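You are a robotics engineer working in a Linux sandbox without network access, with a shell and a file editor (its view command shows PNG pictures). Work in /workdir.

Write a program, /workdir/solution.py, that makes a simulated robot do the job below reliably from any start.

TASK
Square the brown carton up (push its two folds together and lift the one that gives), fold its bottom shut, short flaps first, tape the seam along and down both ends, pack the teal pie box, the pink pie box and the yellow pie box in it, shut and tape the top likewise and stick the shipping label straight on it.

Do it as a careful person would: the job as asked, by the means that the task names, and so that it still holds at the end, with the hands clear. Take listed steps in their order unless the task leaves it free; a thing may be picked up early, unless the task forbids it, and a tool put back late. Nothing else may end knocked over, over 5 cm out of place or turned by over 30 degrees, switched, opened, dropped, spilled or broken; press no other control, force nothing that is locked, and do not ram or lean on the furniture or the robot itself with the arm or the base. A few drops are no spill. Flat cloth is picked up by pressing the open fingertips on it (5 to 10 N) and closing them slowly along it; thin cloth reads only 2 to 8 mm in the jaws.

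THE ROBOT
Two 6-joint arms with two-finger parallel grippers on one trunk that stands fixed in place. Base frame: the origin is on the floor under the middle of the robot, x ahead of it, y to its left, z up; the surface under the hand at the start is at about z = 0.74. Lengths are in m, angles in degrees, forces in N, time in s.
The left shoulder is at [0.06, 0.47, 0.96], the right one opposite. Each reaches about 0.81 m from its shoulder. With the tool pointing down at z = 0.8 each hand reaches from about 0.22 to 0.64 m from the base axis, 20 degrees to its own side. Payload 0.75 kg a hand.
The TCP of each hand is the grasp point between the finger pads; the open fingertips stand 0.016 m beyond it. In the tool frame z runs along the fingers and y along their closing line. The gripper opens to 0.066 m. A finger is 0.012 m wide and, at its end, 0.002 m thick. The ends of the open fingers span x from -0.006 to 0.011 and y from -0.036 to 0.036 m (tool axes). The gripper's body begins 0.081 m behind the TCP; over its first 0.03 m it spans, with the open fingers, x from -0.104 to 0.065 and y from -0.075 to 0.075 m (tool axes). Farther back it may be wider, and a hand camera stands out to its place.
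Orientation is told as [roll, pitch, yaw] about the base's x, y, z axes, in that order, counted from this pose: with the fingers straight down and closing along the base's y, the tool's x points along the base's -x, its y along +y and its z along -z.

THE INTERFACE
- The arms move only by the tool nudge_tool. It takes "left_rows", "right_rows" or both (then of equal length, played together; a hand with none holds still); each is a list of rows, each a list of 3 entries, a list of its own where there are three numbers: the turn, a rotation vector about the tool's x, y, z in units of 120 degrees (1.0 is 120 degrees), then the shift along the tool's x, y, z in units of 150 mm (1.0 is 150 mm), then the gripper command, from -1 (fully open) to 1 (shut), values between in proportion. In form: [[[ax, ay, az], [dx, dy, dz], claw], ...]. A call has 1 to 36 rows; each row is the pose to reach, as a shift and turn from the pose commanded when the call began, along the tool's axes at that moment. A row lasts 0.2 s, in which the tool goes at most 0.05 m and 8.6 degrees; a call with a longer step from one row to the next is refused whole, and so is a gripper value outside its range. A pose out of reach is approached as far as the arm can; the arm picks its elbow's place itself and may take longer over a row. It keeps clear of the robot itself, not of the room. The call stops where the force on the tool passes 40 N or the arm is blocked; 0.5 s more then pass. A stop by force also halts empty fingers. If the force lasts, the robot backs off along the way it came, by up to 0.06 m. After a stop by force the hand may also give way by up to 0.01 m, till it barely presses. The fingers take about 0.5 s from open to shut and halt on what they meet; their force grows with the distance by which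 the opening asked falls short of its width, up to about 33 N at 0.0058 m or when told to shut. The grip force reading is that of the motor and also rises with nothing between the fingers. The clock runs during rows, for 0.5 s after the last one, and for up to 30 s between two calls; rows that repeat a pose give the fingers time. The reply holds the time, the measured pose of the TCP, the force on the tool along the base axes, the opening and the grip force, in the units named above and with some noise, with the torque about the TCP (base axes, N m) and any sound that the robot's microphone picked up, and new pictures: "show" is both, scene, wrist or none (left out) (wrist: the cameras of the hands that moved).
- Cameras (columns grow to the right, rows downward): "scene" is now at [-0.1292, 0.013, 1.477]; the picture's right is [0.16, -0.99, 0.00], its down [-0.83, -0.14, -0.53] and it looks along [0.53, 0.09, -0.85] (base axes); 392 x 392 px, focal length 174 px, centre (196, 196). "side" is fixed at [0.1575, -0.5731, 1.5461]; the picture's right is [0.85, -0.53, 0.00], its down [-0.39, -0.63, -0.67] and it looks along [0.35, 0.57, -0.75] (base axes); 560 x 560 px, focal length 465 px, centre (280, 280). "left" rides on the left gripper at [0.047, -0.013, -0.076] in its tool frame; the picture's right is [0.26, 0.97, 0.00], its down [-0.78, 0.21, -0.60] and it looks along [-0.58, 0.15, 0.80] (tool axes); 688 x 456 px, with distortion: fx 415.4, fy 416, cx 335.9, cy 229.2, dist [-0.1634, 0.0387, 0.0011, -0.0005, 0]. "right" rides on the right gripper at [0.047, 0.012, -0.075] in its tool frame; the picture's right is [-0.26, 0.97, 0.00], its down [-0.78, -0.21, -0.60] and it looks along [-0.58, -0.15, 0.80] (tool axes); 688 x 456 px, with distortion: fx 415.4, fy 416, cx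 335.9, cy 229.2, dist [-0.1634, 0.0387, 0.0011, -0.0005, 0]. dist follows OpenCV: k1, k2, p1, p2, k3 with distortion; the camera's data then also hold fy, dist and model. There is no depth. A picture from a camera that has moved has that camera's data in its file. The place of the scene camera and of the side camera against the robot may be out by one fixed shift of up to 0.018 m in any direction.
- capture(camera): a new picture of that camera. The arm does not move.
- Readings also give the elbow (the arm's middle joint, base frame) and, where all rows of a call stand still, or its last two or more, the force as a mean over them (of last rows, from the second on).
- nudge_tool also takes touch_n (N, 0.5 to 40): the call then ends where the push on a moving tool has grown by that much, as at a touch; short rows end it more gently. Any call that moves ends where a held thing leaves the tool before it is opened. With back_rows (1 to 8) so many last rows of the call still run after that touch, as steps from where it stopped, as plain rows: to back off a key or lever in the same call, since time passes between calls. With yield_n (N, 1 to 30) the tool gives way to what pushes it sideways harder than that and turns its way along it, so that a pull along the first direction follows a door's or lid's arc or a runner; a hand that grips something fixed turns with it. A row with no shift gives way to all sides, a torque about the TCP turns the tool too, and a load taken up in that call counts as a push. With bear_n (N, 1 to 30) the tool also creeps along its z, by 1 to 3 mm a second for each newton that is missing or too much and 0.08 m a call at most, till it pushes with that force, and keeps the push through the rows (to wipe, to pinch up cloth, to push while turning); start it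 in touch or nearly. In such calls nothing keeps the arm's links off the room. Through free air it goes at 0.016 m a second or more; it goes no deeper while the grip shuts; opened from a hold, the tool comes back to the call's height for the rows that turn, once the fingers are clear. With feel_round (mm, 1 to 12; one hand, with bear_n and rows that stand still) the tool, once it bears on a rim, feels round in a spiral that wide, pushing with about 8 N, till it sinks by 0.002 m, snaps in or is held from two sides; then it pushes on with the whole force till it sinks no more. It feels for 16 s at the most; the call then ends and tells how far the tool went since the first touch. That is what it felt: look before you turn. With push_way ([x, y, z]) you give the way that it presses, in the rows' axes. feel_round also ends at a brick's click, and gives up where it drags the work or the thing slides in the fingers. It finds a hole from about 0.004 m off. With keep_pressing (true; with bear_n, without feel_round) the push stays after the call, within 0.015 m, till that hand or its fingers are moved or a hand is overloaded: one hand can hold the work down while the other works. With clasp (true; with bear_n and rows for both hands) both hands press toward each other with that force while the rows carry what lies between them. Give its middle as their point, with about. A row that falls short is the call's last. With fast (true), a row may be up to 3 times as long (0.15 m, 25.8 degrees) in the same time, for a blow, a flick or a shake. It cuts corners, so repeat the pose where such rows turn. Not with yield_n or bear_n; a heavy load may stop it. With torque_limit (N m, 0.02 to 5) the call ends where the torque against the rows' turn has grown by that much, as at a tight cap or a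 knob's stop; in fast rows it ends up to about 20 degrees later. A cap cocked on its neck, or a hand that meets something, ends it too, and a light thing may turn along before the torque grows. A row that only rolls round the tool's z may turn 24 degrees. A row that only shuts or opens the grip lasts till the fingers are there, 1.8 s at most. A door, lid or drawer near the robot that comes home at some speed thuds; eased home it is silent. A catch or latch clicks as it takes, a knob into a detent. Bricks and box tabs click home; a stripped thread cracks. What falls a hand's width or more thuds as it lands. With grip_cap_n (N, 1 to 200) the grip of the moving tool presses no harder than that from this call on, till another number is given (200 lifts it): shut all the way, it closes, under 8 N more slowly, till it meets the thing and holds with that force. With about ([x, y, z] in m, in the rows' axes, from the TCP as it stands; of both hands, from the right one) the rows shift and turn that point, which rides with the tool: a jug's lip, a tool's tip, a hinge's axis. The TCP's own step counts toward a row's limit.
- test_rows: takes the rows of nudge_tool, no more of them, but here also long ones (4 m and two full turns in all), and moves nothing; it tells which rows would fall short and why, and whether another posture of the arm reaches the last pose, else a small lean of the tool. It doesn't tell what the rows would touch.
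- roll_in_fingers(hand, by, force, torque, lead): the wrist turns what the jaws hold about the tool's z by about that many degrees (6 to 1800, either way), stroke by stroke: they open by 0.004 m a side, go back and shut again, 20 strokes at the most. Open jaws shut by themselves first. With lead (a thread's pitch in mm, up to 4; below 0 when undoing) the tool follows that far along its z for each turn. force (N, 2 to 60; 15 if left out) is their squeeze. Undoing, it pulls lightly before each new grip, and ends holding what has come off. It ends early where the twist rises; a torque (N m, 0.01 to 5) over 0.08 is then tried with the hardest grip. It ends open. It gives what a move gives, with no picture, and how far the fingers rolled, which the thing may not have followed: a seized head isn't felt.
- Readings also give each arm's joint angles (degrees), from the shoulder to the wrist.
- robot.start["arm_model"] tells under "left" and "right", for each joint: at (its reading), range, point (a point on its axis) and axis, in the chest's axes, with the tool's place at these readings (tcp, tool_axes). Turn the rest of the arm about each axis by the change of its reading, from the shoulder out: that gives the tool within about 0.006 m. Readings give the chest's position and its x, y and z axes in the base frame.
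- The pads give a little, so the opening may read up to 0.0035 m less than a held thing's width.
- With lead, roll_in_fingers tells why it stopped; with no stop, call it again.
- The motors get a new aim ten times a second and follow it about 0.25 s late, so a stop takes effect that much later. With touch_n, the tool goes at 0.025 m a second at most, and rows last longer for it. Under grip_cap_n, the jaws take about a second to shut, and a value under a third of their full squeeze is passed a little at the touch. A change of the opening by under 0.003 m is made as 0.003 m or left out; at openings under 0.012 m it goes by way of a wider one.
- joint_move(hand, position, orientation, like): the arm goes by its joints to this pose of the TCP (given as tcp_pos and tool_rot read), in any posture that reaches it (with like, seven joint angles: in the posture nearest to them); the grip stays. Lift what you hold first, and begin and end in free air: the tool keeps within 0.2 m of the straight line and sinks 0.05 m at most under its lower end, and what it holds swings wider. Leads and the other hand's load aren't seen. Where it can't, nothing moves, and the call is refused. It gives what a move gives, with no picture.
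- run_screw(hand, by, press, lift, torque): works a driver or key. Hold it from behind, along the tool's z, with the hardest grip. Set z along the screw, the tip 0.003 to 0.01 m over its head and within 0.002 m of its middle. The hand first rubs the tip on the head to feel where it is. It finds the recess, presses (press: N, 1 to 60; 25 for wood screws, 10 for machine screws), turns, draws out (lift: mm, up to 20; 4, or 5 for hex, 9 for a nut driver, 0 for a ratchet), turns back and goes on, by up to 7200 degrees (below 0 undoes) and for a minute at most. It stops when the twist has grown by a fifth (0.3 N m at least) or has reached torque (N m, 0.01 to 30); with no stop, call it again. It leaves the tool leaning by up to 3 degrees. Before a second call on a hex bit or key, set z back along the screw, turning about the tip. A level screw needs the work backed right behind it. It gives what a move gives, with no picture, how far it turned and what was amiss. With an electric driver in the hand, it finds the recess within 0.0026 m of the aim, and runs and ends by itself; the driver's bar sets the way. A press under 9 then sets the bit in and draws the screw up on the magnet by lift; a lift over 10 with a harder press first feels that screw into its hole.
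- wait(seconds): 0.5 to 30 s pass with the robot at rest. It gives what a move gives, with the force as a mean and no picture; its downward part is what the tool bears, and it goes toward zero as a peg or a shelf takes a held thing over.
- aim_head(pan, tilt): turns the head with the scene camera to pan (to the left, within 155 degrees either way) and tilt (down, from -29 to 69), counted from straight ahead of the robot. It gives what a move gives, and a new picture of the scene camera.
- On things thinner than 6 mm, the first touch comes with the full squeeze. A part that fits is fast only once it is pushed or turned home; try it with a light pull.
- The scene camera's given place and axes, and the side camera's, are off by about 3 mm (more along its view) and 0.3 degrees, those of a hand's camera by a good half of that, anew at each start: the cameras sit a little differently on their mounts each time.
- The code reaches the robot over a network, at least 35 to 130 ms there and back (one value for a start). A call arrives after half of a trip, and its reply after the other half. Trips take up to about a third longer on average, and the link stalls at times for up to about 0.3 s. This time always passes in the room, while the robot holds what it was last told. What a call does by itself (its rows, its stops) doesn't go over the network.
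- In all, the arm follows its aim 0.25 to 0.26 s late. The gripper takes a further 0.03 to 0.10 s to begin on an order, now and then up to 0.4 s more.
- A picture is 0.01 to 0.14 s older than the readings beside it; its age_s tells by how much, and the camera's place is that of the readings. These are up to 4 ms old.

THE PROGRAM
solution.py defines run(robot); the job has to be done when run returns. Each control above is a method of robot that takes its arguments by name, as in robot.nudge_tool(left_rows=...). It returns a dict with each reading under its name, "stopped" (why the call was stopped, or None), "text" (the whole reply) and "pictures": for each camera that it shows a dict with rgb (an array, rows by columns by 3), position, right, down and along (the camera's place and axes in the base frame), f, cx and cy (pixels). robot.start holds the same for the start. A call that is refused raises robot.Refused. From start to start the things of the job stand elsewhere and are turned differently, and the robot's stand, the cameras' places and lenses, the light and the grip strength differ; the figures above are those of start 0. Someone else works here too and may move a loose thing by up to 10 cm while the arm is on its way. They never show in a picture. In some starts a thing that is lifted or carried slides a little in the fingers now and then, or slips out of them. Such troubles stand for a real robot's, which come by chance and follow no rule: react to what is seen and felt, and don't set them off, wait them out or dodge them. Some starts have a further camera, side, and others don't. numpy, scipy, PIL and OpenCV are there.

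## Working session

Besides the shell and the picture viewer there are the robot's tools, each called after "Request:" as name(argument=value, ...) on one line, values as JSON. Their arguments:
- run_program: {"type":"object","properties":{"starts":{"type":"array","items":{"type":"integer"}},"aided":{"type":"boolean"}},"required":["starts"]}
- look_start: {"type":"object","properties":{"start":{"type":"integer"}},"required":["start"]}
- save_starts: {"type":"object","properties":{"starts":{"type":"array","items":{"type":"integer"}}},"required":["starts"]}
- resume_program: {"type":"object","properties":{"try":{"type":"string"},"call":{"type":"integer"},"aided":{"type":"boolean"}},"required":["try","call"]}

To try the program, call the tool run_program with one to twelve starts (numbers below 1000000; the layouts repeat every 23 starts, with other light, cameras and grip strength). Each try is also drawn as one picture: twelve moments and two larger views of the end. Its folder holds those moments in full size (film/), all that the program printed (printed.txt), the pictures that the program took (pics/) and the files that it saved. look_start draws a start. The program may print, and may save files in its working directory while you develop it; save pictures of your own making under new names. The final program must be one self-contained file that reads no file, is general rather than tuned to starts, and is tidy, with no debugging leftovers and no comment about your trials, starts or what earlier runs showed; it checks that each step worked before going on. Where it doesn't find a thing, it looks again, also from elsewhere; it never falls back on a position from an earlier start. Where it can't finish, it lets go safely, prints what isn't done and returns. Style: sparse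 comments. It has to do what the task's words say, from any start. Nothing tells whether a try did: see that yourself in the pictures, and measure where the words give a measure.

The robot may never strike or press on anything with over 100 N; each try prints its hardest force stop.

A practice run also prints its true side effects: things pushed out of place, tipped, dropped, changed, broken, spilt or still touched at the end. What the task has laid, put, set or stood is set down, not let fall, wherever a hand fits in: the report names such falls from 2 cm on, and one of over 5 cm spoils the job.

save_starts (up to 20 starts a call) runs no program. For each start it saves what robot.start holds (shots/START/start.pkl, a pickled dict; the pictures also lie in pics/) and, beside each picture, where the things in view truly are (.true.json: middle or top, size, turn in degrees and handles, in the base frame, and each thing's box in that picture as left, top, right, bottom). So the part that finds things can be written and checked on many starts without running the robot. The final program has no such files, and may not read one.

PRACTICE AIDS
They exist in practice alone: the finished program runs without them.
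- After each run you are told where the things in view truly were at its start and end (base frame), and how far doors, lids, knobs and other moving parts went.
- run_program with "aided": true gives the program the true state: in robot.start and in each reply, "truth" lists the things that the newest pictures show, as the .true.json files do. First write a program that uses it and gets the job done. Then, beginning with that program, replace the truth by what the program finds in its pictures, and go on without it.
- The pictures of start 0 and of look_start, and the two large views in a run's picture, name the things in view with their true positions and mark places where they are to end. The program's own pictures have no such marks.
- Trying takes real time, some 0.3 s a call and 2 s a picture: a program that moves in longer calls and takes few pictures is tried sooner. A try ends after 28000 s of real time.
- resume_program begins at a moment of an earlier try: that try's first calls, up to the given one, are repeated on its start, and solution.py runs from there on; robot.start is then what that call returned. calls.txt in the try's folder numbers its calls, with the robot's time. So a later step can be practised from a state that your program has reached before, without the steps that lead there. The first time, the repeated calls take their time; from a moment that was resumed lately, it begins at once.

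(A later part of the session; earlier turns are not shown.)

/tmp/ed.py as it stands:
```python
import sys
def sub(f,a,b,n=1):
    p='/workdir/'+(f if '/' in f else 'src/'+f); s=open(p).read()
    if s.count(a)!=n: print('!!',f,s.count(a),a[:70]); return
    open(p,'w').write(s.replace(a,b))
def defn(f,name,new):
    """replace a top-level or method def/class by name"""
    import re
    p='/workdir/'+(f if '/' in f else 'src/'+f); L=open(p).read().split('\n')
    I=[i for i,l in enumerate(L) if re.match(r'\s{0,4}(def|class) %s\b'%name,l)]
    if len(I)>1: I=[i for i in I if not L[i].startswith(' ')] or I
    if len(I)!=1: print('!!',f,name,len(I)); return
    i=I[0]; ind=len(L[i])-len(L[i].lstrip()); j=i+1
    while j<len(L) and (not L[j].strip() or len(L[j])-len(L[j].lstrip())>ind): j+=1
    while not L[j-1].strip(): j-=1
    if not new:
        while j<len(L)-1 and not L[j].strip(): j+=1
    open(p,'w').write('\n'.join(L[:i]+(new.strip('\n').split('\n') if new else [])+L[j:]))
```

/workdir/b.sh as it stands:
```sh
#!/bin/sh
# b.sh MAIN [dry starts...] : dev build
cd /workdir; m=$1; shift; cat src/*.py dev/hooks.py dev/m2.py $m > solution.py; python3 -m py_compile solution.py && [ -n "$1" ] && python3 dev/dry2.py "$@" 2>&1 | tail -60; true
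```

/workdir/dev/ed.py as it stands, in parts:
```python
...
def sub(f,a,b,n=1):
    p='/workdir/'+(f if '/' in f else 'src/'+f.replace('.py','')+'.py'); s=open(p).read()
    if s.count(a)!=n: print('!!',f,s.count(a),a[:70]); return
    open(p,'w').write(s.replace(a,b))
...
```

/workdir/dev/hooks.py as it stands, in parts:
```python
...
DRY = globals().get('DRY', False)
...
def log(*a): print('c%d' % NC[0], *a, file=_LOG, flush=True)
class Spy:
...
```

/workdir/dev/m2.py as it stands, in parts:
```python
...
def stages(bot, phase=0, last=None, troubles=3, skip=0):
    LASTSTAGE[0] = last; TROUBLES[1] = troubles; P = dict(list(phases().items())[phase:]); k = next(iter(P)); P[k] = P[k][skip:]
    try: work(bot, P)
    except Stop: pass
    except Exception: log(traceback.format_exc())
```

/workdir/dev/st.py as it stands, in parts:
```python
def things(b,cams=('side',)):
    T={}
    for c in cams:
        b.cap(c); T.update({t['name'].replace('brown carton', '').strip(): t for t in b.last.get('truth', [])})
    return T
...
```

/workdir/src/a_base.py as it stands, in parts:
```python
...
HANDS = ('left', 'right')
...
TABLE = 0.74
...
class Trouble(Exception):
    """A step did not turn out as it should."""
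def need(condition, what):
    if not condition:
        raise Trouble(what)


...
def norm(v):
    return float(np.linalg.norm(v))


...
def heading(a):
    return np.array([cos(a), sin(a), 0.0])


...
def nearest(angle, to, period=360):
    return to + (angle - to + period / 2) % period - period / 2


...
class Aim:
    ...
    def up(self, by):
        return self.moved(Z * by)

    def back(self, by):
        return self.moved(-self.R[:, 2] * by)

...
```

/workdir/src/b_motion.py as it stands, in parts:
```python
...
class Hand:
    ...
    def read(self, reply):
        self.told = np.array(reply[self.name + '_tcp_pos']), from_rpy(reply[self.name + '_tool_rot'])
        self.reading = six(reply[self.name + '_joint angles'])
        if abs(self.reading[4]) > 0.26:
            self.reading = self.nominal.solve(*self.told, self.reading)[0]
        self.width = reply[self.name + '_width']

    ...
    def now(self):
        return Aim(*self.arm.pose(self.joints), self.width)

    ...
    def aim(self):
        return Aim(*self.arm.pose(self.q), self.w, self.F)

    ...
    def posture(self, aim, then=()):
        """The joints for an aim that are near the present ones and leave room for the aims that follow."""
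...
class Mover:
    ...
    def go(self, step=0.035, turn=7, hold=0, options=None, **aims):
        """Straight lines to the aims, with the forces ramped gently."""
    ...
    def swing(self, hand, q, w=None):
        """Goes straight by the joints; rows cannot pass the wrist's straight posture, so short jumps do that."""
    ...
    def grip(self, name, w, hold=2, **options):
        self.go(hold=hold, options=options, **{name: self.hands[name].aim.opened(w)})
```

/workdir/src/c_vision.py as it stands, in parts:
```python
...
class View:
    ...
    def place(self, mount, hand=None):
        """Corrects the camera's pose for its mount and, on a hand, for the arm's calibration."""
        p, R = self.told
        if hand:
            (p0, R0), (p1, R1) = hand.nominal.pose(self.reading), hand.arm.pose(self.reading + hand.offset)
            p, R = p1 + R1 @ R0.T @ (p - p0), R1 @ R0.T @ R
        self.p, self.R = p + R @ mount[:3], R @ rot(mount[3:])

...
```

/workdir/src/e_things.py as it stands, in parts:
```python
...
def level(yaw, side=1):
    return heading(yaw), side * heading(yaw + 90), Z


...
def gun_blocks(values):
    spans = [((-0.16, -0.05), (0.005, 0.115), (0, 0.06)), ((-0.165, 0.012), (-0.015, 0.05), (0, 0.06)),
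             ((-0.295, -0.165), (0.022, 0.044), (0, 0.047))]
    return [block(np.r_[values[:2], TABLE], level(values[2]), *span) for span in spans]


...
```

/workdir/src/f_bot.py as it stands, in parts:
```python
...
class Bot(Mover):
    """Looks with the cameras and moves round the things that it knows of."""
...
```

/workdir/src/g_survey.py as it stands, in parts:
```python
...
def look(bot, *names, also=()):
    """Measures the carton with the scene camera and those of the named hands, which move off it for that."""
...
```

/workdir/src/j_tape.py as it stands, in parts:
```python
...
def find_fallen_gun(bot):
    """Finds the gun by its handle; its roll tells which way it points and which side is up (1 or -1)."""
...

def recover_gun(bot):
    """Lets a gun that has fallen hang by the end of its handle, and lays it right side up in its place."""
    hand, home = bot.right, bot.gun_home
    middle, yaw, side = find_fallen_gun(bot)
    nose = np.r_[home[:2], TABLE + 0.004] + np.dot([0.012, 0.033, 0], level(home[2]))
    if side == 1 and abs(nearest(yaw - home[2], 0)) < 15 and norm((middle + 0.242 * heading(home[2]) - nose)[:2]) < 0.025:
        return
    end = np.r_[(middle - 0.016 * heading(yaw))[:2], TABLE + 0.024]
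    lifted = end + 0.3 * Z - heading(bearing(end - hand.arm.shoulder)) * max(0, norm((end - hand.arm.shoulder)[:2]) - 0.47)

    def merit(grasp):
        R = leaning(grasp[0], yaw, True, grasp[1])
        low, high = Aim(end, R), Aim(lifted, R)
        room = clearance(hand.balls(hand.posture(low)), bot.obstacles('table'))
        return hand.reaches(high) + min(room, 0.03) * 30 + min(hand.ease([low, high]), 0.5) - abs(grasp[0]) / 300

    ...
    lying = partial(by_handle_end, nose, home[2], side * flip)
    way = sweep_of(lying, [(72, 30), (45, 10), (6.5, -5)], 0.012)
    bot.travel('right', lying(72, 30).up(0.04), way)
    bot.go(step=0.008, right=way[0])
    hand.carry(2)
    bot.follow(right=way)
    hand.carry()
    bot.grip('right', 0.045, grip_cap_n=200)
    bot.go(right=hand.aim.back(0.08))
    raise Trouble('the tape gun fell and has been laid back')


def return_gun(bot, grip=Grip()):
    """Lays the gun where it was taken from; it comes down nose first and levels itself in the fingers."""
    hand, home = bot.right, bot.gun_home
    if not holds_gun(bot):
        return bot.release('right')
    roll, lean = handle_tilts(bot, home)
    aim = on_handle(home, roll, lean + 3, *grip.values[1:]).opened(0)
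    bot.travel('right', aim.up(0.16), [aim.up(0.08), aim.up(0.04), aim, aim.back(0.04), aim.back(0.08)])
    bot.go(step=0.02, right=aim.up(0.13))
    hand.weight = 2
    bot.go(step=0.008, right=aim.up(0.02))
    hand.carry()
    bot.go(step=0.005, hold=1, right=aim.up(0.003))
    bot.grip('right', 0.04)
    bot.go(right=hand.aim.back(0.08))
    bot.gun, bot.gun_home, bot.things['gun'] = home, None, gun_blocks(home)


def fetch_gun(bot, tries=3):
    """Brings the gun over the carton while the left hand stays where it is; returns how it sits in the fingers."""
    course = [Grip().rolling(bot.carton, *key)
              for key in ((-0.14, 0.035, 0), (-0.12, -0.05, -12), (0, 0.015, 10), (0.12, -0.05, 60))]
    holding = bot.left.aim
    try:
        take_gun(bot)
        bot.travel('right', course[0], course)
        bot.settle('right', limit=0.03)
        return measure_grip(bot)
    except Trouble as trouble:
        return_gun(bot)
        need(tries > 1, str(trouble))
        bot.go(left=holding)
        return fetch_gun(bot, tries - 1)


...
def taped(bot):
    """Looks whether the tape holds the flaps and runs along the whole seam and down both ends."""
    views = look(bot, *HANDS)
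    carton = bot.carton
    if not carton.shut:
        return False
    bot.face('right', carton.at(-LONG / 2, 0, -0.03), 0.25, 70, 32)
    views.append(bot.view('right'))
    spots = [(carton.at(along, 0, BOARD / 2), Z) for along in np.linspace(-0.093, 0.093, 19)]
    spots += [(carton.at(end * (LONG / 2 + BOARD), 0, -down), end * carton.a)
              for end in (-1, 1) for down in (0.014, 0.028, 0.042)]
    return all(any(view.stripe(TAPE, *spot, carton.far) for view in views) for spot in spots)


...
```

```bash
cd /workdir && cat src/b_motion.py
```

```text
def lattice(*spans):
    axes = [np.linspace(a, b, 2 + int((b - a) / 0.018)) for a, b in spans]
    return np.stack(np.meshgrid(*axes), -1).reshape(-1, 3)


FINGER = np.concatenate([lattice(x, y, (z, z)) for x, y, z in [
    ((-0.004, 0.006), (0, 0.002), TIP), ((-0.01, 0.011), (0, 0.008), 0.002), ((-0.016, 0.017), (0, 0.014), -0.014),
    ((-0.022, 0.022), (0.003, 0.02), -0.03), ((-0.028, 0.028), (0.006, 0.027), -0.045),
    ((-0.028, 0.028), (0.006, 0.027), -0.06)]])
FINGER = np.unique(FINGER, axis=0)
GRIPPER = [lattice((-0.022, 0.022), (-0.076, 0.076), (-0.096, -0.072)),
           lattice((0.035, 0.058), (-0.033, 0.033), (-0.09, -0.068)),
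           lattice((-0.12, -0.04), (-0.024, 0.024), (-0.135, -0.095))]


def gripper_points(aim):
    finger = FINGER + Y * aim.w / 2
    return aim.p + np.concatenate([finger, finger * [1, -1, 1], *GRIPPER]) @ aim.R.T


class Hand:
    """One arm's state, its calibration and the sag and friction that its commands make up for."""
    STIFFNESS = np.array([50, 143, 166, 30, 37, 20.0])
    SLACK = np.radians([0.16, 0.33, 0.27, 0.13, 0.14, 0.12])

    def __init__(self, name, start):
        self.name = name
        self.arm, self.nominal = (Arm(start['arm_model'][name], start['chest position']) for _ in range(2))
        self.offset, self.mount = np.zeros(6), np.zeros(6)
        self.way, self.bias = np.zeros(6), np.zeros(6)
        self.w, self.F, self.firm, self.lost = 0.066, ZERO, False, True
        self.carry()
        self.read(start)
        self.halt()
        picture, (p, R) = start['pictures'][name], self.told
        self.eye = R.T @ (picture['position'] - p)
        self.gaze = R.T @ unit(picture['along'] - 0.18 * np.asarray(picture['down']))

    def carry(self, weight=0.0, load=np.zeros((0, 3)), centre=ZERO, point=ZERO):
        """Sets the load's weight and, in tool axes, its outline, its centre and the point that pushes."""
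        self.weight, self.load, self.centre, self.point = weight, load, centre, point

    def read(self, reply):
        self.told = np.array(reply[self.name + '_tcp_pos']), from_rpy(reply[self.name + '_tool_rot'])
        self.reading = six(reply[self.name + '_joint angles'])
        if abs(self.reading[4]) > 0.26:
            self.reading = self.nominal.solve(*self.told, self.reading)[0]
        self.width = reply[self.name + '_width']

    @property
    def joints(self):
        return self.reading + self.offset

    @property
    def now(self):
        return Aim(*self.arm.pose(self.joints), self.width)

    @property
    def tip(self):
        return self.now.back(-TIP).p

    @property
    def aim(self):
        return Aim(*self.arm.pose(self.q), self.w, self.F)

    def beyond(self, aim):
        """The step from where an aim puts the point that pushes to where that is."""
        return self.now.p - aim.p + (self.now.R - aim.R) @ self.point

    def give(self, q, F):
        """How far the joints give under the arm's uncompensated weight, the load and the force F."""
        p, R, elbow, wrist = self.arm.chain(q)
        axes, points = self.arm.axes(q)
        shoulder = self.arm.shoulder
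        loads = [(shoulder + 0.88 * (elbow - shoulder), 3.25 * Z, 2), (elbow + 0.62 * (wrist - elbow), 3.05 * Z, 3),
                 (wrist + 0.45 * (p - wrist), 2.22 * Z, 6), (p + R @ self.point, F, 6),
                 (p + R @ self.centre, self.weight * Z, 6)]
        torque = sum((np.cross(at - points, f) * axes).sum(1) * (np.arange(6) < n) for at, f, n in loads)
        return torque / self.STIFFNESS

    def order(self):
        """The joint command that brings the arm to rest at self.q."""
        give = self.give(self.q, self.F)
        if self.firm and abs(give[0]) > 0.002:
            self.way[0] = np.sign(give[0])
        return self.q - self.offset + give + 0.95 * (self.SLACK + 0.42 * abs(give)) * self.way + self.bias

    def advance(self, q, w, F):
        self.bias = self.bias * np.exp(-abs(q - self.q).max() / 0.25)
        self.way = np.clip(self.way + (q - self.q) / 0.002, -1, 1)
        self.q, self.w, self.F = q, self.w if w is None else w, F

    def halt(self):
        self.q, self.F, self.lost = self.joints, ZERO, True
        self.way, self.bias = np.zeros(6), np.zeros(6)
        self.sent = self.nominal.pose(self.reading + self.give(self.q, ZERO))

    def leeway(self, q, aims):
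        """How far the wrist stays from its limits and from its straight posture on the way through the aims."""
        least = self.arm.room(q)[3:].min()
        for aim in aims:
            q = self.arm.solve(aim.p, aim.R, q, [np.copysign(1, q[4])])[0]
            least = min(least, self.arm.room(q)[3:].min(), 2 * abs(q[4]), 2.6 - abs(q[3]))
        return least

    def posture(self, aim, then=()):
        """The joints for an aim that are near the present ones and leave room for the aims that follow."""
        options = []
        for wrist in [(a, b, c) for a in (-1.5, 0, 1.5) for b in (-1, 1) for c in (-2, 0, 2)]:
            q = self.arm.solve(aim.p, aim.R, np.r_[ZERO, wrist])[0]
            if not any(np.allclose(q, other) for other in options):
                options.append(q)
        return min(options, key=lambda q: abs(q - self.q).sum() + 30 * max(0, 0.4 - self.leeway(q, then))
                   + 2 * max(0, abs(q[3]) - 1.6) + 8 * (len(self.load) > 0 > q[4] * self.q[4]))

    def ease(self, aims):
        return self.leeway(self.posture(aims[0], aims), aims)

    def reaches(self, aim, margin=0.1):
        return self.arm.solve(aim.p, aim.R, self.posture(aim))[1] > margin

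    def viewing(self, target, turn, tilt, roll, distance):
        """The aim from which the camera sees the target; turn counts from the shoulder's line to it."""
        R = leaning(tilt, bearing(target - self.arm.shoulder) + turn, True) @ about(Z, roll)
        return Aim(target - R @ (self.eye + self.gaze * distance), R, 0.066)

    def balls(self, q=None):
        """Centres and radii of balls that fill the arm and its load."""
        p, R, elbow, wrist = self.arm.chain(self.joints if q is None else q)
        tool = np.r_[gripper_points(Aim(p, R, self.width if q is None else self.w)), p + self.load @ R.T]
        links = np.r_[np.linspace(p - 0.13 * R[:, 2], wrist, 4), np.linspace(wrist, elbow, 9),
                      np.linspace(elbow, self.arm.shoulder, 7)]
        return np.r_[tool, links], np.r_[np.zeros(len(tool)), np.full(len(links), 0.042)]

    def bodies(self):
        """The arm as convex sets of points."""
        p, R, elbow, wrist = self.arm.chain(self.joints)
        finger, cube = FINGER + Y * self.width / 2, lattice(*[(-0.008, 0.008)] * 3) * 5
        ends = p - 0.13 * R[:, 2], wrist, elbow, self.arm.shoulder
        return ([p + part @ R.T for part in (finger, finger * [1, -1, 1], *GRIPPER)]
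                + [np.concatenate(np.linspace(a + cube, b + cube, 6)) for a, b in zip(ends, ends[1:])])


class Mover:
    """Turns aims into rows for the robot."""

    def __init__(self, robot):
        self.robot = robot
        self.hands = {name: Hand(name, robot.start) for name in HANDS}
        self.left, self.right = self.hands['left'], self.hands['right']

    def call(self, control, **arguments):
        try:
            reply = getattr(self.robot, control)(**arguments)
        except self.robot.Refused as refusal:
            raise Trouble('a move was refused: %s' % refusal)
        stopped = reply.get('stopped')
        for hand in self.hands.values():
            hand.read(reply)
            if stopped:
                hand.halt()
        need(not stopped, 'a move was stopped: %s' % stopped)

    def run(self, paths, **options):
        """Plays lists of (joints, opening, force), one list for each hand that moves."""
        length = max(map(len, paths.values()))
        orders = {}
        for name, path in paths.items():
            hand = self.hands[name]
            orders[name] = [np.r_[hand.nominal.solve(*hand.sent, hand.q)[0], hand.w]]
            for item in path + path[-1:] * (length - len(path)):
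                hand.advance(*item)
                orders[name].append(np.r_[hand.order(), hand.w])
        rows = [row for i in range(length) for row in self.split({n: o[i:i + 2] for n, o in orders.items()})]
        try:
            for first in range(0, len(rows), 36):
                self.send(rows[first:first + 36], options)
        except Trouble:
            for name in paths:
                self.hands[name].halt()
            raise

    def split(self, steps):
        """Cuts one step of the joints into rows that are short enough."""
        count = 1 + int(max(abs(b - a).max() for a, b in steps.values()) / 0.25)
        while True:
            poses = {name: [(*self.hands[name].nominal.pose(v[:6]), b[6]) for v in np.linspace(a, b, count + 1)]
                     for name, (a, b) in steps.items()}
            if all(norm(u[0] - v[0]) < 0.048 and norm(rotvec(u[1].T @ v[1])) < 0.145
                   for path in poses.values() for u, v in zip(path, path[1:])):
                return [{name: path[i + 1] for name, path in poses.items()} for i in range(count)]
            count += 1

    def send(self, rows, options):
        arguments = {}
        for name in rows[0]:
            p0, R0 = self.hands[name].sent
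            arguments[name + '_rows'] = [
                [(np.degrees(rotvec(R0.T @ R)) / 120).tolist(), (R0.T @ (p - p0) / 0.15).tolist(),
                 float(np.clip(1 - w / 0.033, -1, 1))] for p, R, w in (row[name] for row in rows)]
            self.hands[name].sent = rows[-1][name][:2]
        self.call('nudge_tool', **arguments, **options)

    def follow(self, options=None, **paths):
        """Plays lists of aims."""
        joints = {}
        for name, path in paths.items():
            arm, q = self.hands[name].arm, self.hands[name].q
            joints[name] = []
            for aim in path:
                q, margin = arm.solve(aim.p, aim.R, q)
                need(margin > -1, 'the %s hand cannot reach its place' % name)
                joints[name].append((q, aim.w, aim.F))
        self.run(joints, **(options or {}))

    def go(self, step=0.035, turn=7, hold=0, options=None, **aims):
        """Straight lines to the aims, with the forces ramped gently."""
        starts = {name: self.hands[name].aim for name in aims}
        count = 1
        for name, b in aims.items():
            a = starts[name]
            count = max(count, norm(b.p - a.p) / step, np.degrees(norm(rotvec(a.R.T @ b.R))) / turn,
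                        norm(b.F - a.F) / (2 if norm(b.F) < 7 else 1.2))
        shares = np.r_[np.linspace(0, 1, int(np.ceil(count)) + 1)[1:], np.ones(hold)]
        paths = {}
        for name, b in aims.items():
            a = starts[name]
            w = rotvec(a.R.T @ b.R)
            paths[name] = [Aim(a.p + (b.p - a.p) * k, a.R @ rot(w * k), b.w, a.F + (b.F - a.F) * k) for k in shares]
        self.follow(options, **paths)

    def swing(self, hand, q, w=None):
        """Goes straight by the joints; rows cannot pass the wrist's straight posture, so short jumps do that."""
        path = np.linspace(hand.q, q, 3 + int(abs(q - hand.q).max() / 0.12))
        first = last = 0
        if hand.q[4] * q[4] < 0:
            straight = np.flatnonzero(abs(path[:, 4]) < 0.25)
            first, last = straight[0], straight[-1]
        if first:
            self.run({hand.name: [(v, None, ZERO) for v in path[1:first + 1]]})
        for i in range(last, first, -6)[::-1]:
            self.jump(hand, path[i])
        if last < len(path) - 1:
            self.run({hand.name: [(path[i], w if i >= len(path) - 3 else None, ZERO) for i in range(last + 1, len(path))]})

    def jump(self, hand, q):
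        """A move by the joints that also passes the wrist's straight posture and sets the command anew."""
        hand.advance(q, None, ZERO)
        order = hand.order()
        p, R = hand.nominal.pose(order)
        try:
            self.call('joint_move', hand=hand.name, position=p.tolist(), orientation=to_rpy(R).tolist(),
                      like=np.insert(np.degrees(order), 2, 0).tolist())
        except Trouble:
            hand.halt()
            raise
        hand.sent, hand.lost = (p, R), False

    def settle(self, *names, within=0.0015, tries=3, limit=0.014):
        """Corrects what friction has left of a free move."""
        for _ in range(tries):
            misses = {hand: norm(hand.now.p - hand.aim.p) for hand in map(self.hands.get, names)}
            need(max(misses.values()) < limit, 'a hand met something on its way')
            off = [hand for hand, miss in misses.items() if miss > within]
            if not off:
                return
            for hand in off:
                error = hand.q - hand.joints
                large = abs(error) > 0.0015
                hand.bias = hand.bias + error * large * (hand.way * np.sign(error) > 0.9)
                hand.way = np.where(large, np.sign(error), hand.way)
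            self.run({hand.name: [(hand.q, hand.w, hand.F)] * 2 for hand in off})

    def grip(self, name, w, hold=2, **options):
        self.go(hold=hold, options=options, **{name: self.hands[name].aim.opened(w)})
```

```bash
cd /workdir && cat dev/ed.py && cat dev/lib.py && sed -n 1,203p src/a_base.py | grep -n -A14 "^class Aim\|^def leaning\|^def sweep_of\|^def tip"
```

```text
import sys
def sub(f,a,b,n=1):
    p='/workdir/'+(f if '/' in f else 'src/'+f.replace('.py','')+'.py'); s=open(p).read()
    if s.count(a)!=n: print('!!',f,s.count(a),a[:70]); return
    open(p,'w').write(s.replace(a,b))
def defn(f,name,new):
    """replace a top-level or method def/class by name"""
    import re
    p='/workdir/'+(f if '/' in f else 'src/'+f.replace('.py','')+'.py'); L=open(p).read().split('\n')
    I=[i for i,l in enumerate(L) if re.match(r'\s{0,4}(def|class) %s\b'%name,l)]
    if len(I)>1: I=[i for i in I if not L[i].startswith(' ')] or I
    if len(I)!=1: print('!!',f,name,len(I)); return
    i=I[0]; ind=len(L[i])-len(L[i].lstrip()); j=i+1
    while j<len(L) and (not L[j].strip() or len(L[j])-len(L[j].lstrip())>ind): j+=1
    while not L[j-1].strip(): j-=1
    if not new:
        while j<len(L)-1 and not L[j].strip(): j+=1
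    open(p,'w').write('\n'.join(L[:i]+(new.strip('\n').split('\n') if new else [])+L[j:]))
import sys,glob,pickle,os,time
sys.path.insert(0,'/workdir/dev'); from truths import truths
for _f in sorted(glob.glob('/workdir/src/*.py')): exec(compile(open(_f).read(),_f,'exec'))
np.set_printoptions(precision=4,suppress=True,linewidth=200)
def shot(s):
    st=pickle.load(open('/workdir/shots/%d/start.pkl'%s,'rb')); hs=[Hand(h,st) for h in HANDS]; v=View('scene',st['pictures']['scene'])
    sp=[h.spheres() for h in hs]; v.balance(table_white([v]),np.concatenate([a for a,_ in sp]),np.concatenate([r for _,r in sp])); return st,v
def draw(v,parts=None,tint=BROWN,k=1,span=None,crop=None,gain=1.2):
    im=np.clip(v.rgb[...,::-1]*gain,0,255).astype(np.uint8); im[v.hidden>0.5,0]=120
    im=cv2.resize(im,None,fx=k,fy=k,interpolation=cv2.INTER_CUBIC); P=lambda p:tuple(int(round(((c+0.5)*k-0.5)*16)) for c in p)
    if parts is not None and v.depth(np.concatenate(parts)).min()>0.02:
        sp,n=v.outline(parts)
        if len(sp):
            px=v.pixel(spot_points(np.concatenate(parts),sp)); m,g,o=v.edges(px,n,span or v.blur*1.5,tint)
            for a,b,c,d in zip(px,m,g,o):
                cv2.circle(im,P(a),20,(0,255,0) if c else (0,0,255) if d else (255,255,0),-1,cv2.LINE_AA,4)
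                if c: cv2.line(im,P(a),P(b),(255,0,255),1,cv2.LINE_AA,4)
    if crop is not None:
        c=v.pixel(crop[0]); x,y=int(c[0]*k),int(c[1]*k); w,h=crop[1]; im=cv2.copyMakeBorder(im,h,h,w,w,0)[y+h//2:y+h//2+h,x+w//2:x+w//2+w]
    return im
def sheet(I,cols,f='/tmp/m.png',names=None):
    h=max(i.shape[0] for i in I); w=max(i.shape[1] for i in I); I=[cv2.copyMakeBorder(i,0,h-i.shape[0],0,w-i.shape[1],0) for i in I]
    for i,n in zip(I,names or []): cv2.putText(i,str(n),(3,14),0,.5,(0,255,255))
    I+=[I[0]*0]*(-len(I)%cols); cv2.imwrite(f,np.vstack([np.hstack(I[k:k+cols]) for k in range(0,len(I),cols)]))

def load(run,pat=''):
    V=[]
    for f in sorted(glob.glob('/workdir/runs/%s/v/*%s*.pkl'%(run,pat))):
        d=pickle.load(open(f,'rb')); v=View.__new__(View); v.__dict__.update(d['view']); v.rgb=cv2.imdecode(v.rgb,1); v.hidden=np.zeros(v.rgb.shape[:2],np.float32); v.truth=d['truth']; v.file=os.path.basename(f); v.carton=d['carton']; v.white=d['white']
        if not hasattr(v,'arms'):
            b=state(run,'cal'); v.arms=[]
            if v.name in HANDS: h=b.hands[v.name]; h.reading=v.reading; b.place(v); v.arms=h.bodies()
        if v.name in v.white: v.balance(v.white[v.name])
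        if v.name=='scene' and os.path.exists('/workdir/runs/%s/calibrate.state'%run):
            e=state(run,'calibrate').edge; v.hidden[v.silhouette([box((e,e),(-1,1),(TABLE-.25,TABLE))])>0]=1
        V.append(v)
    return V
def unpack_state(o):
    if isinstance(o, tuple) and len(o) == 3 and isinstance(o[0], str) and o[0] == '@':
        c = globals()[o[1]]; x = c.__new__(c); x.__dict__.update(unpack_state(o[2])); return x
    if isinstance(o, dict): return {k: unpack_state(v) for k, v in o.items()}
    return o
def state(run,name):
    n,d=pickle.load(open('/workdir/runs/%s/%s.state'%(run,name),'rb')); bot=Bot.__new__(Bot); bot.__dict__.update(unpack_state(d)); bot.left,bot.right=bot.hands['left'],bot.hands['right']
    import copy
    for h in bot.hands.values():
        if not hasattr(h,'nominal'): h.arm.base=np.eye(3); h.nominal=copy.deepcopy(h.arm)
    return bot
def resid(v,parts,tint=BROWN,span=3):
    sp,n=v.outline(parts); px=v.pixel(spot_points(np.concatenate(parts),sp)); m,g,o=v.edges(px,n,span,tint); r=((m-px)*n).sum(1); return r[g],g.sum(),(g|o).sum()
85:def leaning(tilt, toward, across=False, flip=1):
86-    """Fingers tilted from straight down toward a heading; the jaws close in that plane or across it."""
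87-    d = heading(toward)
88-    jaws = np.cross(Z, d) if across else d * cos(tilt) + Z * sin(tilt)
89-    return frame(d * sin(tilt) - Z * cos(tilt), flip * jaws)
90-
91-
92-@dataclass(frozen=True)
93:class Aim:
94-    """Where a hand is to be: TCP, tool axes, opening (None keeps it) and the force it exerts."""
95-    p: np.ndarray
96-    R: np.ndarray
97-    w: float = None
98-    F: np.ndarray = field(default_factory=lambda: ZERO)
99-
100-    def moved(self, by):
101-        return replace(self, p=self.p + by)
102-
103-    def up(self, by):
104-        return self.moved(Z * by)
105-
106-    def back(self, by):
107-        return self.moved(-self.R[:, 2] * by)
--
116:def tip(p, R, w=None, F=ZERO, x=0.0, y=0.0):
117-    """The aim that puts the point (x, y) of the fingertips' plane at p."""
118-    return Aim(p - R @ [x, y, TIP], R, w, F)
119-
120-
121:def sweep_of(pose, keys, step=0.02, turn=5):
122-    """Samples pose(*key) between the keys; pose gives an aim or a tuple of aims."""
123-    out = []
124-    for k0, k1 in zip(keys, keys[1:]):
125-        k0, k1 = np.array(k0, float), np.array(k1, float)
126-        ends = zip(np.atleast_1d(pose(*k0)), np.atleast_1d(pose(*k1)))
127-        n = 1 + int(max(max(norm(a.p - b.p) / step, np.degrees(norm(rotvec(a.R.T @ b.R))) / turn) for a, b in ends))
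128-        out += [pose(*k) for k in np.linspace(k0, k1, n + 1)[1:]]
129-    return out
130-
131-
132-# ---------------------------------------------------------------- arms
133-
134-def spin(t):
135-    c, s = np.cos(t), np.sin(t)
```

```bash
cd /workdir && cat src/c_vision.py | sed -n 1,309p
```

```text
# ---------------------------------------------------------------- pictures

@dataclass(frozen=True)
class Tint:
    """A mix of the balanced colours, the share of the brightness from which it counts, and the widest print on it."""
    mix: tuple
    share: float
    fill: float = 0.0
    base: float = 0.0


BROWN = Tint((1, 0, -1), 0.08)
TAPE = Tint((1, -1, 0), 0.018)
RED = Tint((1, -0.5, -0.5), 0.17)
PAPER = Tint((-0.85, 0.15, 1.15), 0.08, 0.012)
WHITE = Tint((1, 1, 1), 0.15, 0.012, -1.5)
PIE_TINTS = {'teal': Tint((-1, 0.5, 0.5), 0.08, 0.05, -0.05), 'pink': Tint((0.3, -1, 0.7), 0.028, 0.05, -0.03),
             'yellow': Tint((-0.3, 1.3, -1), 0.07, 0.05, -0.08)}


class View:
    """One picture and its camera."""

    def __init__(self, name, picture, arms, reading=None):
        self.name, self.arms, self.reading = name, arms, reading
        self.rgb = picture['rgb']
        u, _, vt = np.linalg.svd(np.column_stack([picture['right'], picture['down'], picture['along']]))
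        self.told = self.p, self.R = np.array(picture['position'], float), u @ vt
        self.f = np.array([picture['f'], picture.get('fy', picture['f'])])
        self.middle = np.array([picture['cx'], picture['cy']]) - 0.5
        self.lens = np.zeros(5) if picture.get('dist') is None else np.array(picture['dist'], float)
        self.size = np.array(self.rgb.shape[1::-1])
        self.hidden = np.zeros(self.rgb.shape[:2], np.float32)
        self.blur = 2.0 if name == 'scene' else 3.0

    def place(self, mount, hand=None):
        """Corrects the camera's pose for its mount and, on a hand, for the arm's calibration."""
        p, R = self.told
        if hand:
            (p0, R0), (p1, R1) = hand.nominal.pose(self.reading), hand.arm.pose(self.reading + hand.offset)
            p, R = p1 + R1 @ R0.T @ (p - p0), R1 @ R0.T @ R
        self.p, self.R = p + R @ mount[:3], R @ rot(mount[3:])

    @property
    def scale(self):
        """Pixels to the metre on the table."""
        return self.f[0] * max(-self.R[2, 2], 0.6) / max(self.p[2] - TABLE - 0.02, 0.1)

    def distort(self, xy):
        k1, k2, p1, p2, k3 = self.lens
        x, y = xy[..., :1], xy[..., 1:]
        r2 = np.minimum(x * x + y * y, 2.0)
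        skew = np.concatenate([2 * p1 * x * y + p2 * (r2 + 2 * x * x), p1 * (r2 + 2 * y * y) + 2 * p2 * x * y], -1)
        return (xy * (1 + r2 * (k1 + r2 * (k2 + r2 * k3))) + skew) * self.f + self.middle

    def depth(self, points):
        return (points - self.p) @ self.R[:, 2]

    def flat(self, points):
        local = (points - self.p) @ self.R
        return local[..., :2] / np.maximum(local[..., 2:], 1e-3)

    def pixel(self, points):
        return self.distort(self.flat(points))

    def on(self, pixels, z):
        """Where the pixels' rays meet the level z."""
        pixels = np.asarray(pixels, float)
        xy = (pixels - self.middle) / self.f
        for _ in range(10):
            xy = xy + (pixels - self.distort(xy)) / self.f
        rays = np.concatenate([xy, np.ones_like(xy[..., :1])], -1) @ self.R.T
        return self.p + rays * ((z - self.p[2]) / rays[..., 2:])

    def inside(self, pixels, margin=2):
        return ((pixels > margin) & (pixels < self.size - 1 - margin)).all(-1)

    def screened(self, points, blocks):
        """Which of the points lie behind one of the blocks."""
        corners = np.array(blocks)
        inverse = np.linalg.inv(corners[:, [4, 2, 1]] - corners[:, :1])
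        start = np.einsum('bi,bij->bj', self.p - corners[:, 0], inverse)
        crossings = np.array([[-start], [1 - start]]) / (np.einsum('ni,bij->nbj', points - self.p, inverse) + 1e-12)
        return (crossings.min(0).max(-1) < crossings.max(0).min(-1).clip(max=0.985)).any(1)

    def table_colours(self):
        pixels = self.pixel(grid(0.33, 0.66, -0.5, 0.35, 0.01) + Z * TABLE).reshape(-1, 2)
        pixels = pixels[self.inside(pixels)].astype(int)
        return self.rgb[pixels[:, 1], pixels[:, 0]]

    def balance(self, white):
        """Scales the table's colour to one and hides what is dark where the arms are."""
        self.colour = cv2.GaussianBlur(self.rgb.astype(np.float32), (0, 0), 0.25 * self.blur) / np.float32(white)
        self.light = self.colour.sum(-1) + 0.1
        arms = self.silhouette([part[self.depth(part) > 0.02] for part in self.arms if self.depth(part).max() > 0.03])
        arms = grown(arms, self.f[0] * 0.035) & (self.light < 1.7) & (self.share(BROWN) < BROWN.share)
        self.hidden = grown(arms, self.blur - 1).astype(np.float32)

    def signal(self, tint):
        return self.colour @ np.float32(tint.mix) + tint.base

    def share(self, tint):
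        return self.signal(tint) / self.light

    def stripe(self, tint, spot, normal, across):
        """Whether a spot on a face shows more of the tint than the face does on both sides of it."""
        along = np.cross(normal, across) * np.linspace(-0.003, 0.003, 5)[:, None]
        pixels = self.pixel(spot + along + across * np.array([-0.044, -0.04, -0.01, 0, 0.01, 0.04, 0.044])[:, None, None])
        if unit(self.p - spot) @ normal < 0.15 or not self.inside(pixels).all() or sample(self.hidden, pixels).any():
            return False
        shares = sample(self.share(tint), pixels)
        return shares[2:5].mean() - shares[[0, 1, 5, 6]].mean() > tint.share

    def area(self, tint, parts):
        """About how many square metres of the tint show within the parts' silhouette."""
        return (~grown(self.share(tint) < tint.share, 1) * self.silhouette(parts)).sum() / self.scale ** 2

    def ahead(self, parts):
        return [part for part in parts if self.depth(part).min() > 0.02]

    def silhouette(self, parts, scale=1):
        mask = np.zeros(self.size[::-1] * scale, np.uint8)
        for part in parts:
            pixels = ((self.pixel(part) + 0.5) * scale - 0.5) * 16
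            cv2.fillConvexPoly(mask, cv2.convexHull(pixels.clip(-1e6, 1e6).astype(np.int32)), 1, shift=4)
        return mask

    def outline(self, parts):
        """Points on the outline of convex parts, as (corner, corner, share), with outward normals in pixels."""
        corners = np.concatenate(parts)
        xy = self.flat(corners) * self.f[0]
        samples, hulls, first = [], [], 0
        for part in parts:
            i = first + cv2.convexHull(xy[first:first + len(part)].astype(np.float32), returnPoints=False)[:, 0]
            j = np.roll(i, -1)
            normals = (xy[j] - xy[i])[:, ::-1] * [1, -1]
            normals /= np.linalg.norm(normals, axis=1, keepdims=True) + 1e-9
            hulls.append((normals, (normals * xy[i]).sum(1)))
            for a, b, normal in zip(i, j, normals):
                count = int(norm(corners[a] - corners[b]) / 0.007 + 0.4)
                samples += [(a, b, (k + 0.5) / count, *normal) for k in range(count)]
            first += len(part)
        samples = np.array(samples)
        spots, normals = samples[:, :3], samples[:, 3:]
        at = self.flat(spot_points(corners, spots)) * self.f[0]

        def covered(by):
            return np.any([((at + normals * by) @ n.T < d).all(1) for n, d in hulls], axis=0)

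        keep = covered(-self.blur) & ~covered(0.7) & ~covered(1.5 * self.blur) & (abs(at) < 1.2 * self.f[0]).all(1)
        keep &= self.inside(self.distort(at / self.f[0]), 2 * self.blur)
        along = normals[:, ::-1] * [-1, 1]
        along = self.distort((at + along) / self.f[0]) - self.distort(at / self.f[0])
        normals = along[:, ::-1] * [1, -1] / np.linalg.norm(along, axis=1, keepdims=True)
        return spots[keep], normals[keep]

    def edges(self, pixels, normals, span, tint):
        """Looks along the normals for where the tint ends: the pixels found, which were found, which could be."""
        half = int(2 * max(self.blur, span / 5))
        steps = np.arange(-int(2 * span) - half, int(2 * span) + half + 1) / 2
        lines = pixels[:, None] + normals[:, None] * steps[:, None]
        signal, light = sample(self.signal(tint), lines), sample(self.light, lines)
        blind = (sample(self.hidden, lines) > 0.3) | ~self.inside(lines)

        def sides(values):
            total = np.cumsum(values, 1)
            mean = (total[:, half:] - total[:, :-half]) / half
            return mean[:, :-half] - values[:, half:-half] / half + values[:, :-2 * half] / half, mean[:, half:]

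        (s_in, s_out), (l_in, l_out), unseen = sides(signal), sides(light), sum(sides(blind * 1.0)) > 1e-6
        inner, outer = s_in / l_in / tint.share, s_out / l_out / tint.share
        score = (np.minimum(inner, 2) - outer.clip(0)) * (inner > 1) * (outer < 0.6 * inner) * ~unseen
        best = (score * (1 - 0.3 * (steps[half:-half] / span) ** 2)).argmax(1)
        rows = np.arange(len(pixels))
        fall = (signal[:, :-1] - signal[:, 1:]).clip(0) ** 2 + 1e-12
        middles, at = steps[:-1] + 0.25, steps[half:-half][best]
        for width in (half / 2, self.blur / 2):
            weight = fall * np.exp(-0.5 * ((middles - at[:, None]) / width) ** 2) + 1e-30
            at = weight @ middles / weight.sum(1)
        return pixels + normals * at[:, None], score[rows, best] > 0.5, ~unseen[:, unseen.shape[1] // 2]


def grown(mask, by):
    return cv2.dilate(mask.astype(np.uint8), np.ones((2 * int(by) + 1,) * 2, np.uint8)) > 0


def grid(x0, x1, y0, y1, step):
    x, y = np.meshgrid(np.arange(x0, x1, step), np.arange(y0, y1, step), indexing='ij')
    return np.stack([x, y, 0 * x], -1)


def sample(image, pixels):
    pixels = pixels.astype(np.float32)
    return cv2.remap(image, pixels[..., 0], pixels[..., 1], cv2.INTER_LINEAR, borderMode=cv2.BORDER_REPLICATE)


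def spot_points(corners, spots):
    a, b = corners[spots[:, 0].astype(int)], corners[spots[:, 1].astype(int)]
    return a + (b - a) * spots[:, 2:]


def block(origin, axes, *spans):
    return origin + np.array([(a, b, c) for a in spans[0] for b in spans[1] for c in spans[2]]) @ np.array(axes)


def table_white(views):
    colours = np.concatenate([view.table_colours() for view in views]).astype(float)
    blue = colours[:, 2]
    return np.median(colours[(blue >= np.percentile(blue, 75)) & (blue <= np.percentile(blue, 95))], axis=0)


@dataclass
class Fit:
    values: np.ndarray
    doubt: np.ndarray
    match: float
    count: int


def fit(shape, guess, spread, views, tint, reaches=(0.02, 0.01, 0.005, 0.003), wobble=0.001):
    """Fits the parameters of shape(values), a list of convex parts, to the tint's edges in the views.

    reaches: how far to look for an edge, round by round. wobble: how far a camera's place may be off.
    """
    guess, spread, n = np.array(guess, float), np.array(spread, float), len(guess)
    x = np.zeros(n + 2 * len(views))
    hessian, match, count = np.eye(len(x)), 0.0, 0
    for reach in reaches:
        parts, found, expected = shape(guess + x[:n] * spread), [], 0
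        for k, view in enumerate(views):
            corners = np.concatenate(parts)
            if view.depth(corners).min() < 0.02:
                continue
            spots, normals = view.outline(parts)
            if len(spots) < 4:
                continue
            points = spot_points(corners, spots)
            scale = view.f[0] / np.median(view.depth(points))
            span = float(np.clip(reach * scale, 2, 90))
            shift = x[n + 2 * k:n + 2 * k + 2] * wobble * scale
            pixels, good, open_ = view.edges(view.pixel(points) + shift, normals, span, tint)
            expected += (good | open_).sum()
            if good.any():
                found.append((k, view, spots[good], normals[good], pixels[good], scale, max(0.6, span / 6)))
        if not found:
            return Fit(guess, spread, 0.0, 0)

        def misses(x):
            corners = np.concatenate(shape(guess + x[:n] * spread))
            return np.concatenate([
                ((view.pixel(spot_points(corners, spots)) + x[n + 2 * k:n + 2 * k + 2] * wobble * scale - pixels)
                 * normals).sum(1) / noise for k, view, spots, normals, pixels, scale, noise in found])

        worth = np.concatenate([np.full(len(f[2]), min(1, 30 / len(f[2]))) for f in found])
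        for _ in range(2):
            miss = misses(x)
            J = np.column_stack([(misses(x + 1e-3 * e) - miss) / 1e-3 for e in np.eye(len(x))])
            step = np.zeros(len(x))
            for tolerance in (8, 4, 2, 1.5, 1.5):
                weighted = J.T * (worth / (1 + ((miss + J @ step) / tolerance) ** 2))
                hessian = weighted @ J + np.eye(len(x))
                step = -np.linalg.solve(hessian, weighted @ miss + x)
            x = x + step
        count = int((abs(misses(x)) < 2).sum())
        match = count / max(expected, 1)
    return Fit(guess + x[:n] * spread, np.sqrt(np.diag(np.linalg.inv(hessian)))[:n] * spread, match, count)


def evidence(view, tint):
    """+1 where the tint shows and -1 where it doesn't."""
    votes = np.clip(2 * view.share(tint) / tint.share - 2, -1, 1)
    size = int(tint.fill * view.scale) // 2 * 2 + 1
    votes = cv2.morphologyEx(votes, cv2.MORPH_CLOSE, np.ones((size, size), np.uint8))
    return np.where((view.hidden > 0) & (votes < 0), -0.3, votes).astype(np.float32)


def misfit(view, parts, tint):
    """The area where the tint and the parts' silhouette disagree, as a share of the silhouette."""
    inside, tinted, hidden = view.silhouette(parts) > 0, view.share(tint) > tint.share, view.hidden > 0
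    slack = 0.004 * view.scale
    missing = ~grown(~inside, slack) & ~binary_fill_holes(inside & (tinted | hidden))
    extra = grown(inside, 0.025 * view.scale) & ~grown(inside, slack) & tinted & ~hidden
    return (missing.sum() + extra.sum()) / (inside.sum() + 1)


def search(view, votes, shape, places, reach, rim):
    """Slides shape(x, y, ...) over the votes from each of the places; returns the best score (to 1) and place."""
    results = []
    for place in places:
        place = np.array(place, float)
        for limit in (reach, 0.02):
            parts = shape(place)
            mask = view.silhouette(parts, 2)
            mask = cv2.resize(mask.astype(np.float32), tuple(view.size), interpolation=cv2.INTER_AREA)
            mask = 1.6 * mask - 0.6 * cv2.dilate(mask, np.ones((int(rim * view.scale + 1) * 2 + 1,) * 2, np.uint8))
            x, y, w, h = cv2.boundingRect((mask != 0).astype(np.uint8))
            if w * h == 0:
                break
            centre = np.concatenate(parts).mean(0)
            m = int(limit * view.scale) + 1
            padded = cv2.copyMakeBorder(votes, m, m, m, m, cv2.BORDER_CONSTANT, value=-0.3)
            scores = cv2.matchTemplate(padded[y:y + h + 2 * m, x:x + w + 2 * m], mask[y:y + h, x:x + w], cv2.TM_CCORR)
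            _, score, _, shift = cv2.minMaxLoc(scores)
            place[:2] += (view.on(view.pixel(centre) + shift - m, centre[2]) - centre)[:2].clip(-0.5, 0.5)
        else:
            results.append((score / abs(mask).sum(), place))
    return max(results, key=lambda result: result[0], default=(0, np.array(places[0], float)))
```

```bash
cd /workdir && cat > /tmp/e.py <<'EOF'
exec(open('/workdir/dev/ed.py').read())
sub('j_tape','''def recover_gun(bot):
    """Lets a gun that has fallen hang by the end of its handle, and lays it right side up in its place."""
    hand, home = bot.right, bot.gun_home
    middle, yaw, side = find_fallen_gun(bot)
    nose = np.r_[home[:2], TABLE + 0.004] + np.dot([0.012, 0.033, 0], level(home[2]))
    if side == 1 and abs(nearest(yaw - home[2], 0)) < 15 and norm((middle + 0.242 * heading(home[2]) - nose)[:2]) < 0.025:
        return
''','''def carry_home(bot, nose, middle, yaw, side):
    """Lets the fallen gun hang by the end of its handle, and lays it down right side up."""
    hand, home = bot.right, bot.gun_home
''')
sub('j_tape','''    bot.go(right=hand.aim.back(0.08))
    raise Trouble('the tape gun fell and has been laid back')
''','''    bot.go(right=hand.aim.back(0.08))


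def note_gun_home(bot):
    bot.gun, bot.things['gun'], bot.gun_home = bot.gun_home, gun_blocks(bot.gun_home), None


def recover_gun(bot):
    """Lays a gun that has slipped out of the fingers back in its place."""
    home = bot.gun_home
    nose = np.r_[home[:2], TABLE + 0.004] + np.dot([0.012, 0.033, 0], level(home[2]))
    for _ in range(3):
        middle, yaw, side = find_fallen_gun(bot)
        if side == 1 and abs(nearest(yaw - home[2], 0)) < 12 and norm((middle + 0.242 * heading(yaw) - nose)[:2]) < 0.03:
            return note_gun_home(bot)
        carry_home(bot, nose, middle, yaw, side)
    raise Trouble('the tape gun is not back in its place')
''')
sub('j_tape','''    bot.gun, bot.gun_home, bot.things['gun'] = home, None, gun_blocks(home)
''','''    note_gun_home(bot)
''')
sub('j_tape',"need(tries > 1, str(trouble))","need(tries > 1 and bot.gun_home is None, str(trouble))")
sub('m_main','''                look(bot, *HANDS)
''','''                look(bot, *HANDS)
            if bot.gun_home is not None:
                recover_gun(bot)
''')
EOF
python3 /tmp/e.py; grep -n "grip_cap_n" src/*.py; cat dev/dry2.py | head -80
```

```text
src/h_square.py:33:    bot.grip(name, 0, 3, grip_cap_n=200)
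src/j_tape.py:65:    bot.grip('right', 0, 4, grip_cap_n=19)
src/j_tape.py:72:    bot.grip('right', 0, 2, grip_cap_n=200)
src/j_tape.py:123:    bot.grip('right', 0, 4, grip_cap_n=14)
src/j_tape.py:134:    bot.grip('right', 0.045, grip_cap_n=200)
src/k_pack.py:136:    bot.grip('left', 0, 5, grip_cap_n=6)
src/l_label.py:30:    bot.grip('left', 0, 3, grip_cap_n=200)
# dry run of solution.py with an ideal robot and perception that returns what is expected
import pickle,sys,os,numpy as np,traceback,time
sys.path.insert(0,'/workdir/dev'); from truths import truths
src=open('/workdir/solution.py').read(); D='/tmp/dry'+(sys.argv[1:] or ['0'])[0]; os.makedirs(D,exist_ok=True); os.chdir(D)
LAY=pickle.load(open('/workdir/dev/layouts.pkl','rb'))
def one(s):
    st=pickle.load(open('/workdir/shots/%d/start.pkl'%s,'rb')); G={'DRY':True}; exec(compile(src,'solution.py','exec'),G); T=truths(s); B=[]; out=[]
    G.update(LAY=LAY[s],TT=T,OUT=out); exec(open('/workdir/dev/dryhooks.py').read(),G)
    class Fake:
        class Refused(Exception): pass
        def __init__(f): f.start=st; f.d=dict(st,text='',stopped=None)
        def move(f,**k):
            d=f.d=dict(f.d)
            for h,b in G['BOT'][0].hands.items():
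                q=b.q-b.offset; p,R=b.nominal.pose(q); d[h+'_tcp_pos']=p.tolist(); d[h+'_tool_rot']=G['to_rpy'](R).tolist(); d[h+'_joint angles']=np.degrees(np.insert(q,2,0)).tolist(); d[h+'_width']=G['dry_width'](b)
            d['text']=G['dry_text'](); return d
        nudge_tool=joint_move=wait=move
        def capture(f,camera): return st
        def aim_head(f,pan,tilt): return f.d
    t=time.time(); G['run'](Fake()); L=open('log.txt').read().split('\n')
    print(s,'c%d'%G['NC'][0],' | '.join(G['dry_report']()+[l[:200] for l in L if 'TROUBLE' in l or 'NOTE' in l]))
    if any('Traceback' in l for l in L): print('\n'.join(L[-9:])); sys.exit()
for s in sys.argv[1:] or range(23): one(int(s))
```

```bash
cd /workdir && cat > dev/t.py <<'EOF'
DROPS = [0]; _travel = Bot.travel; _ffg = find_fallen_gun; _rec = recover_gun
def travel(s, name, aim, then=()):
    h = s.hands[name]
    if name == 'right' and h.weight > 4 and not DRY:
        if DROPS[0] >= 3: raise Stop
        k = RNG.uniform(*[(0.3, 0.7), (0, 0.15), (0.1, 0.8)][DROPS[0]]); DROPS[0] += 1
        q = h.q + (h.posture(aim, then) - h.q) * k
        s.swing(h, q); log('DROP at', round(k, 2), h.now.p)
        with suppress(Trouble): s.grip('right', 0.04, 4)
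        raise Trouble('dropped')
    _travel(s, name, aim, then)
Bot.travel = travel
def find_fallen_gun(bot):
    TAG[0] = 'recover'; r = _ffg(bot); t = TRUTH['red tape gun'][0]
    log('FALLEN', r, '| true', t['centre'], t['yaw'], {k: v for k, v in t.items() if 'tilt' in k or 'tip' in k}); return r
def recover_gun(bot):
    _rec(bot); log('RECOVERED')
def run(robot):
    global RNG; RNG = np.random.default_rng(int(robot.start['left_tcp_pos'][0] * 1e4))
    stages(Bot(Spy(robot)), troubles=5)
EOF
./b.sh dev/t.py
```

```text
(no output)
```

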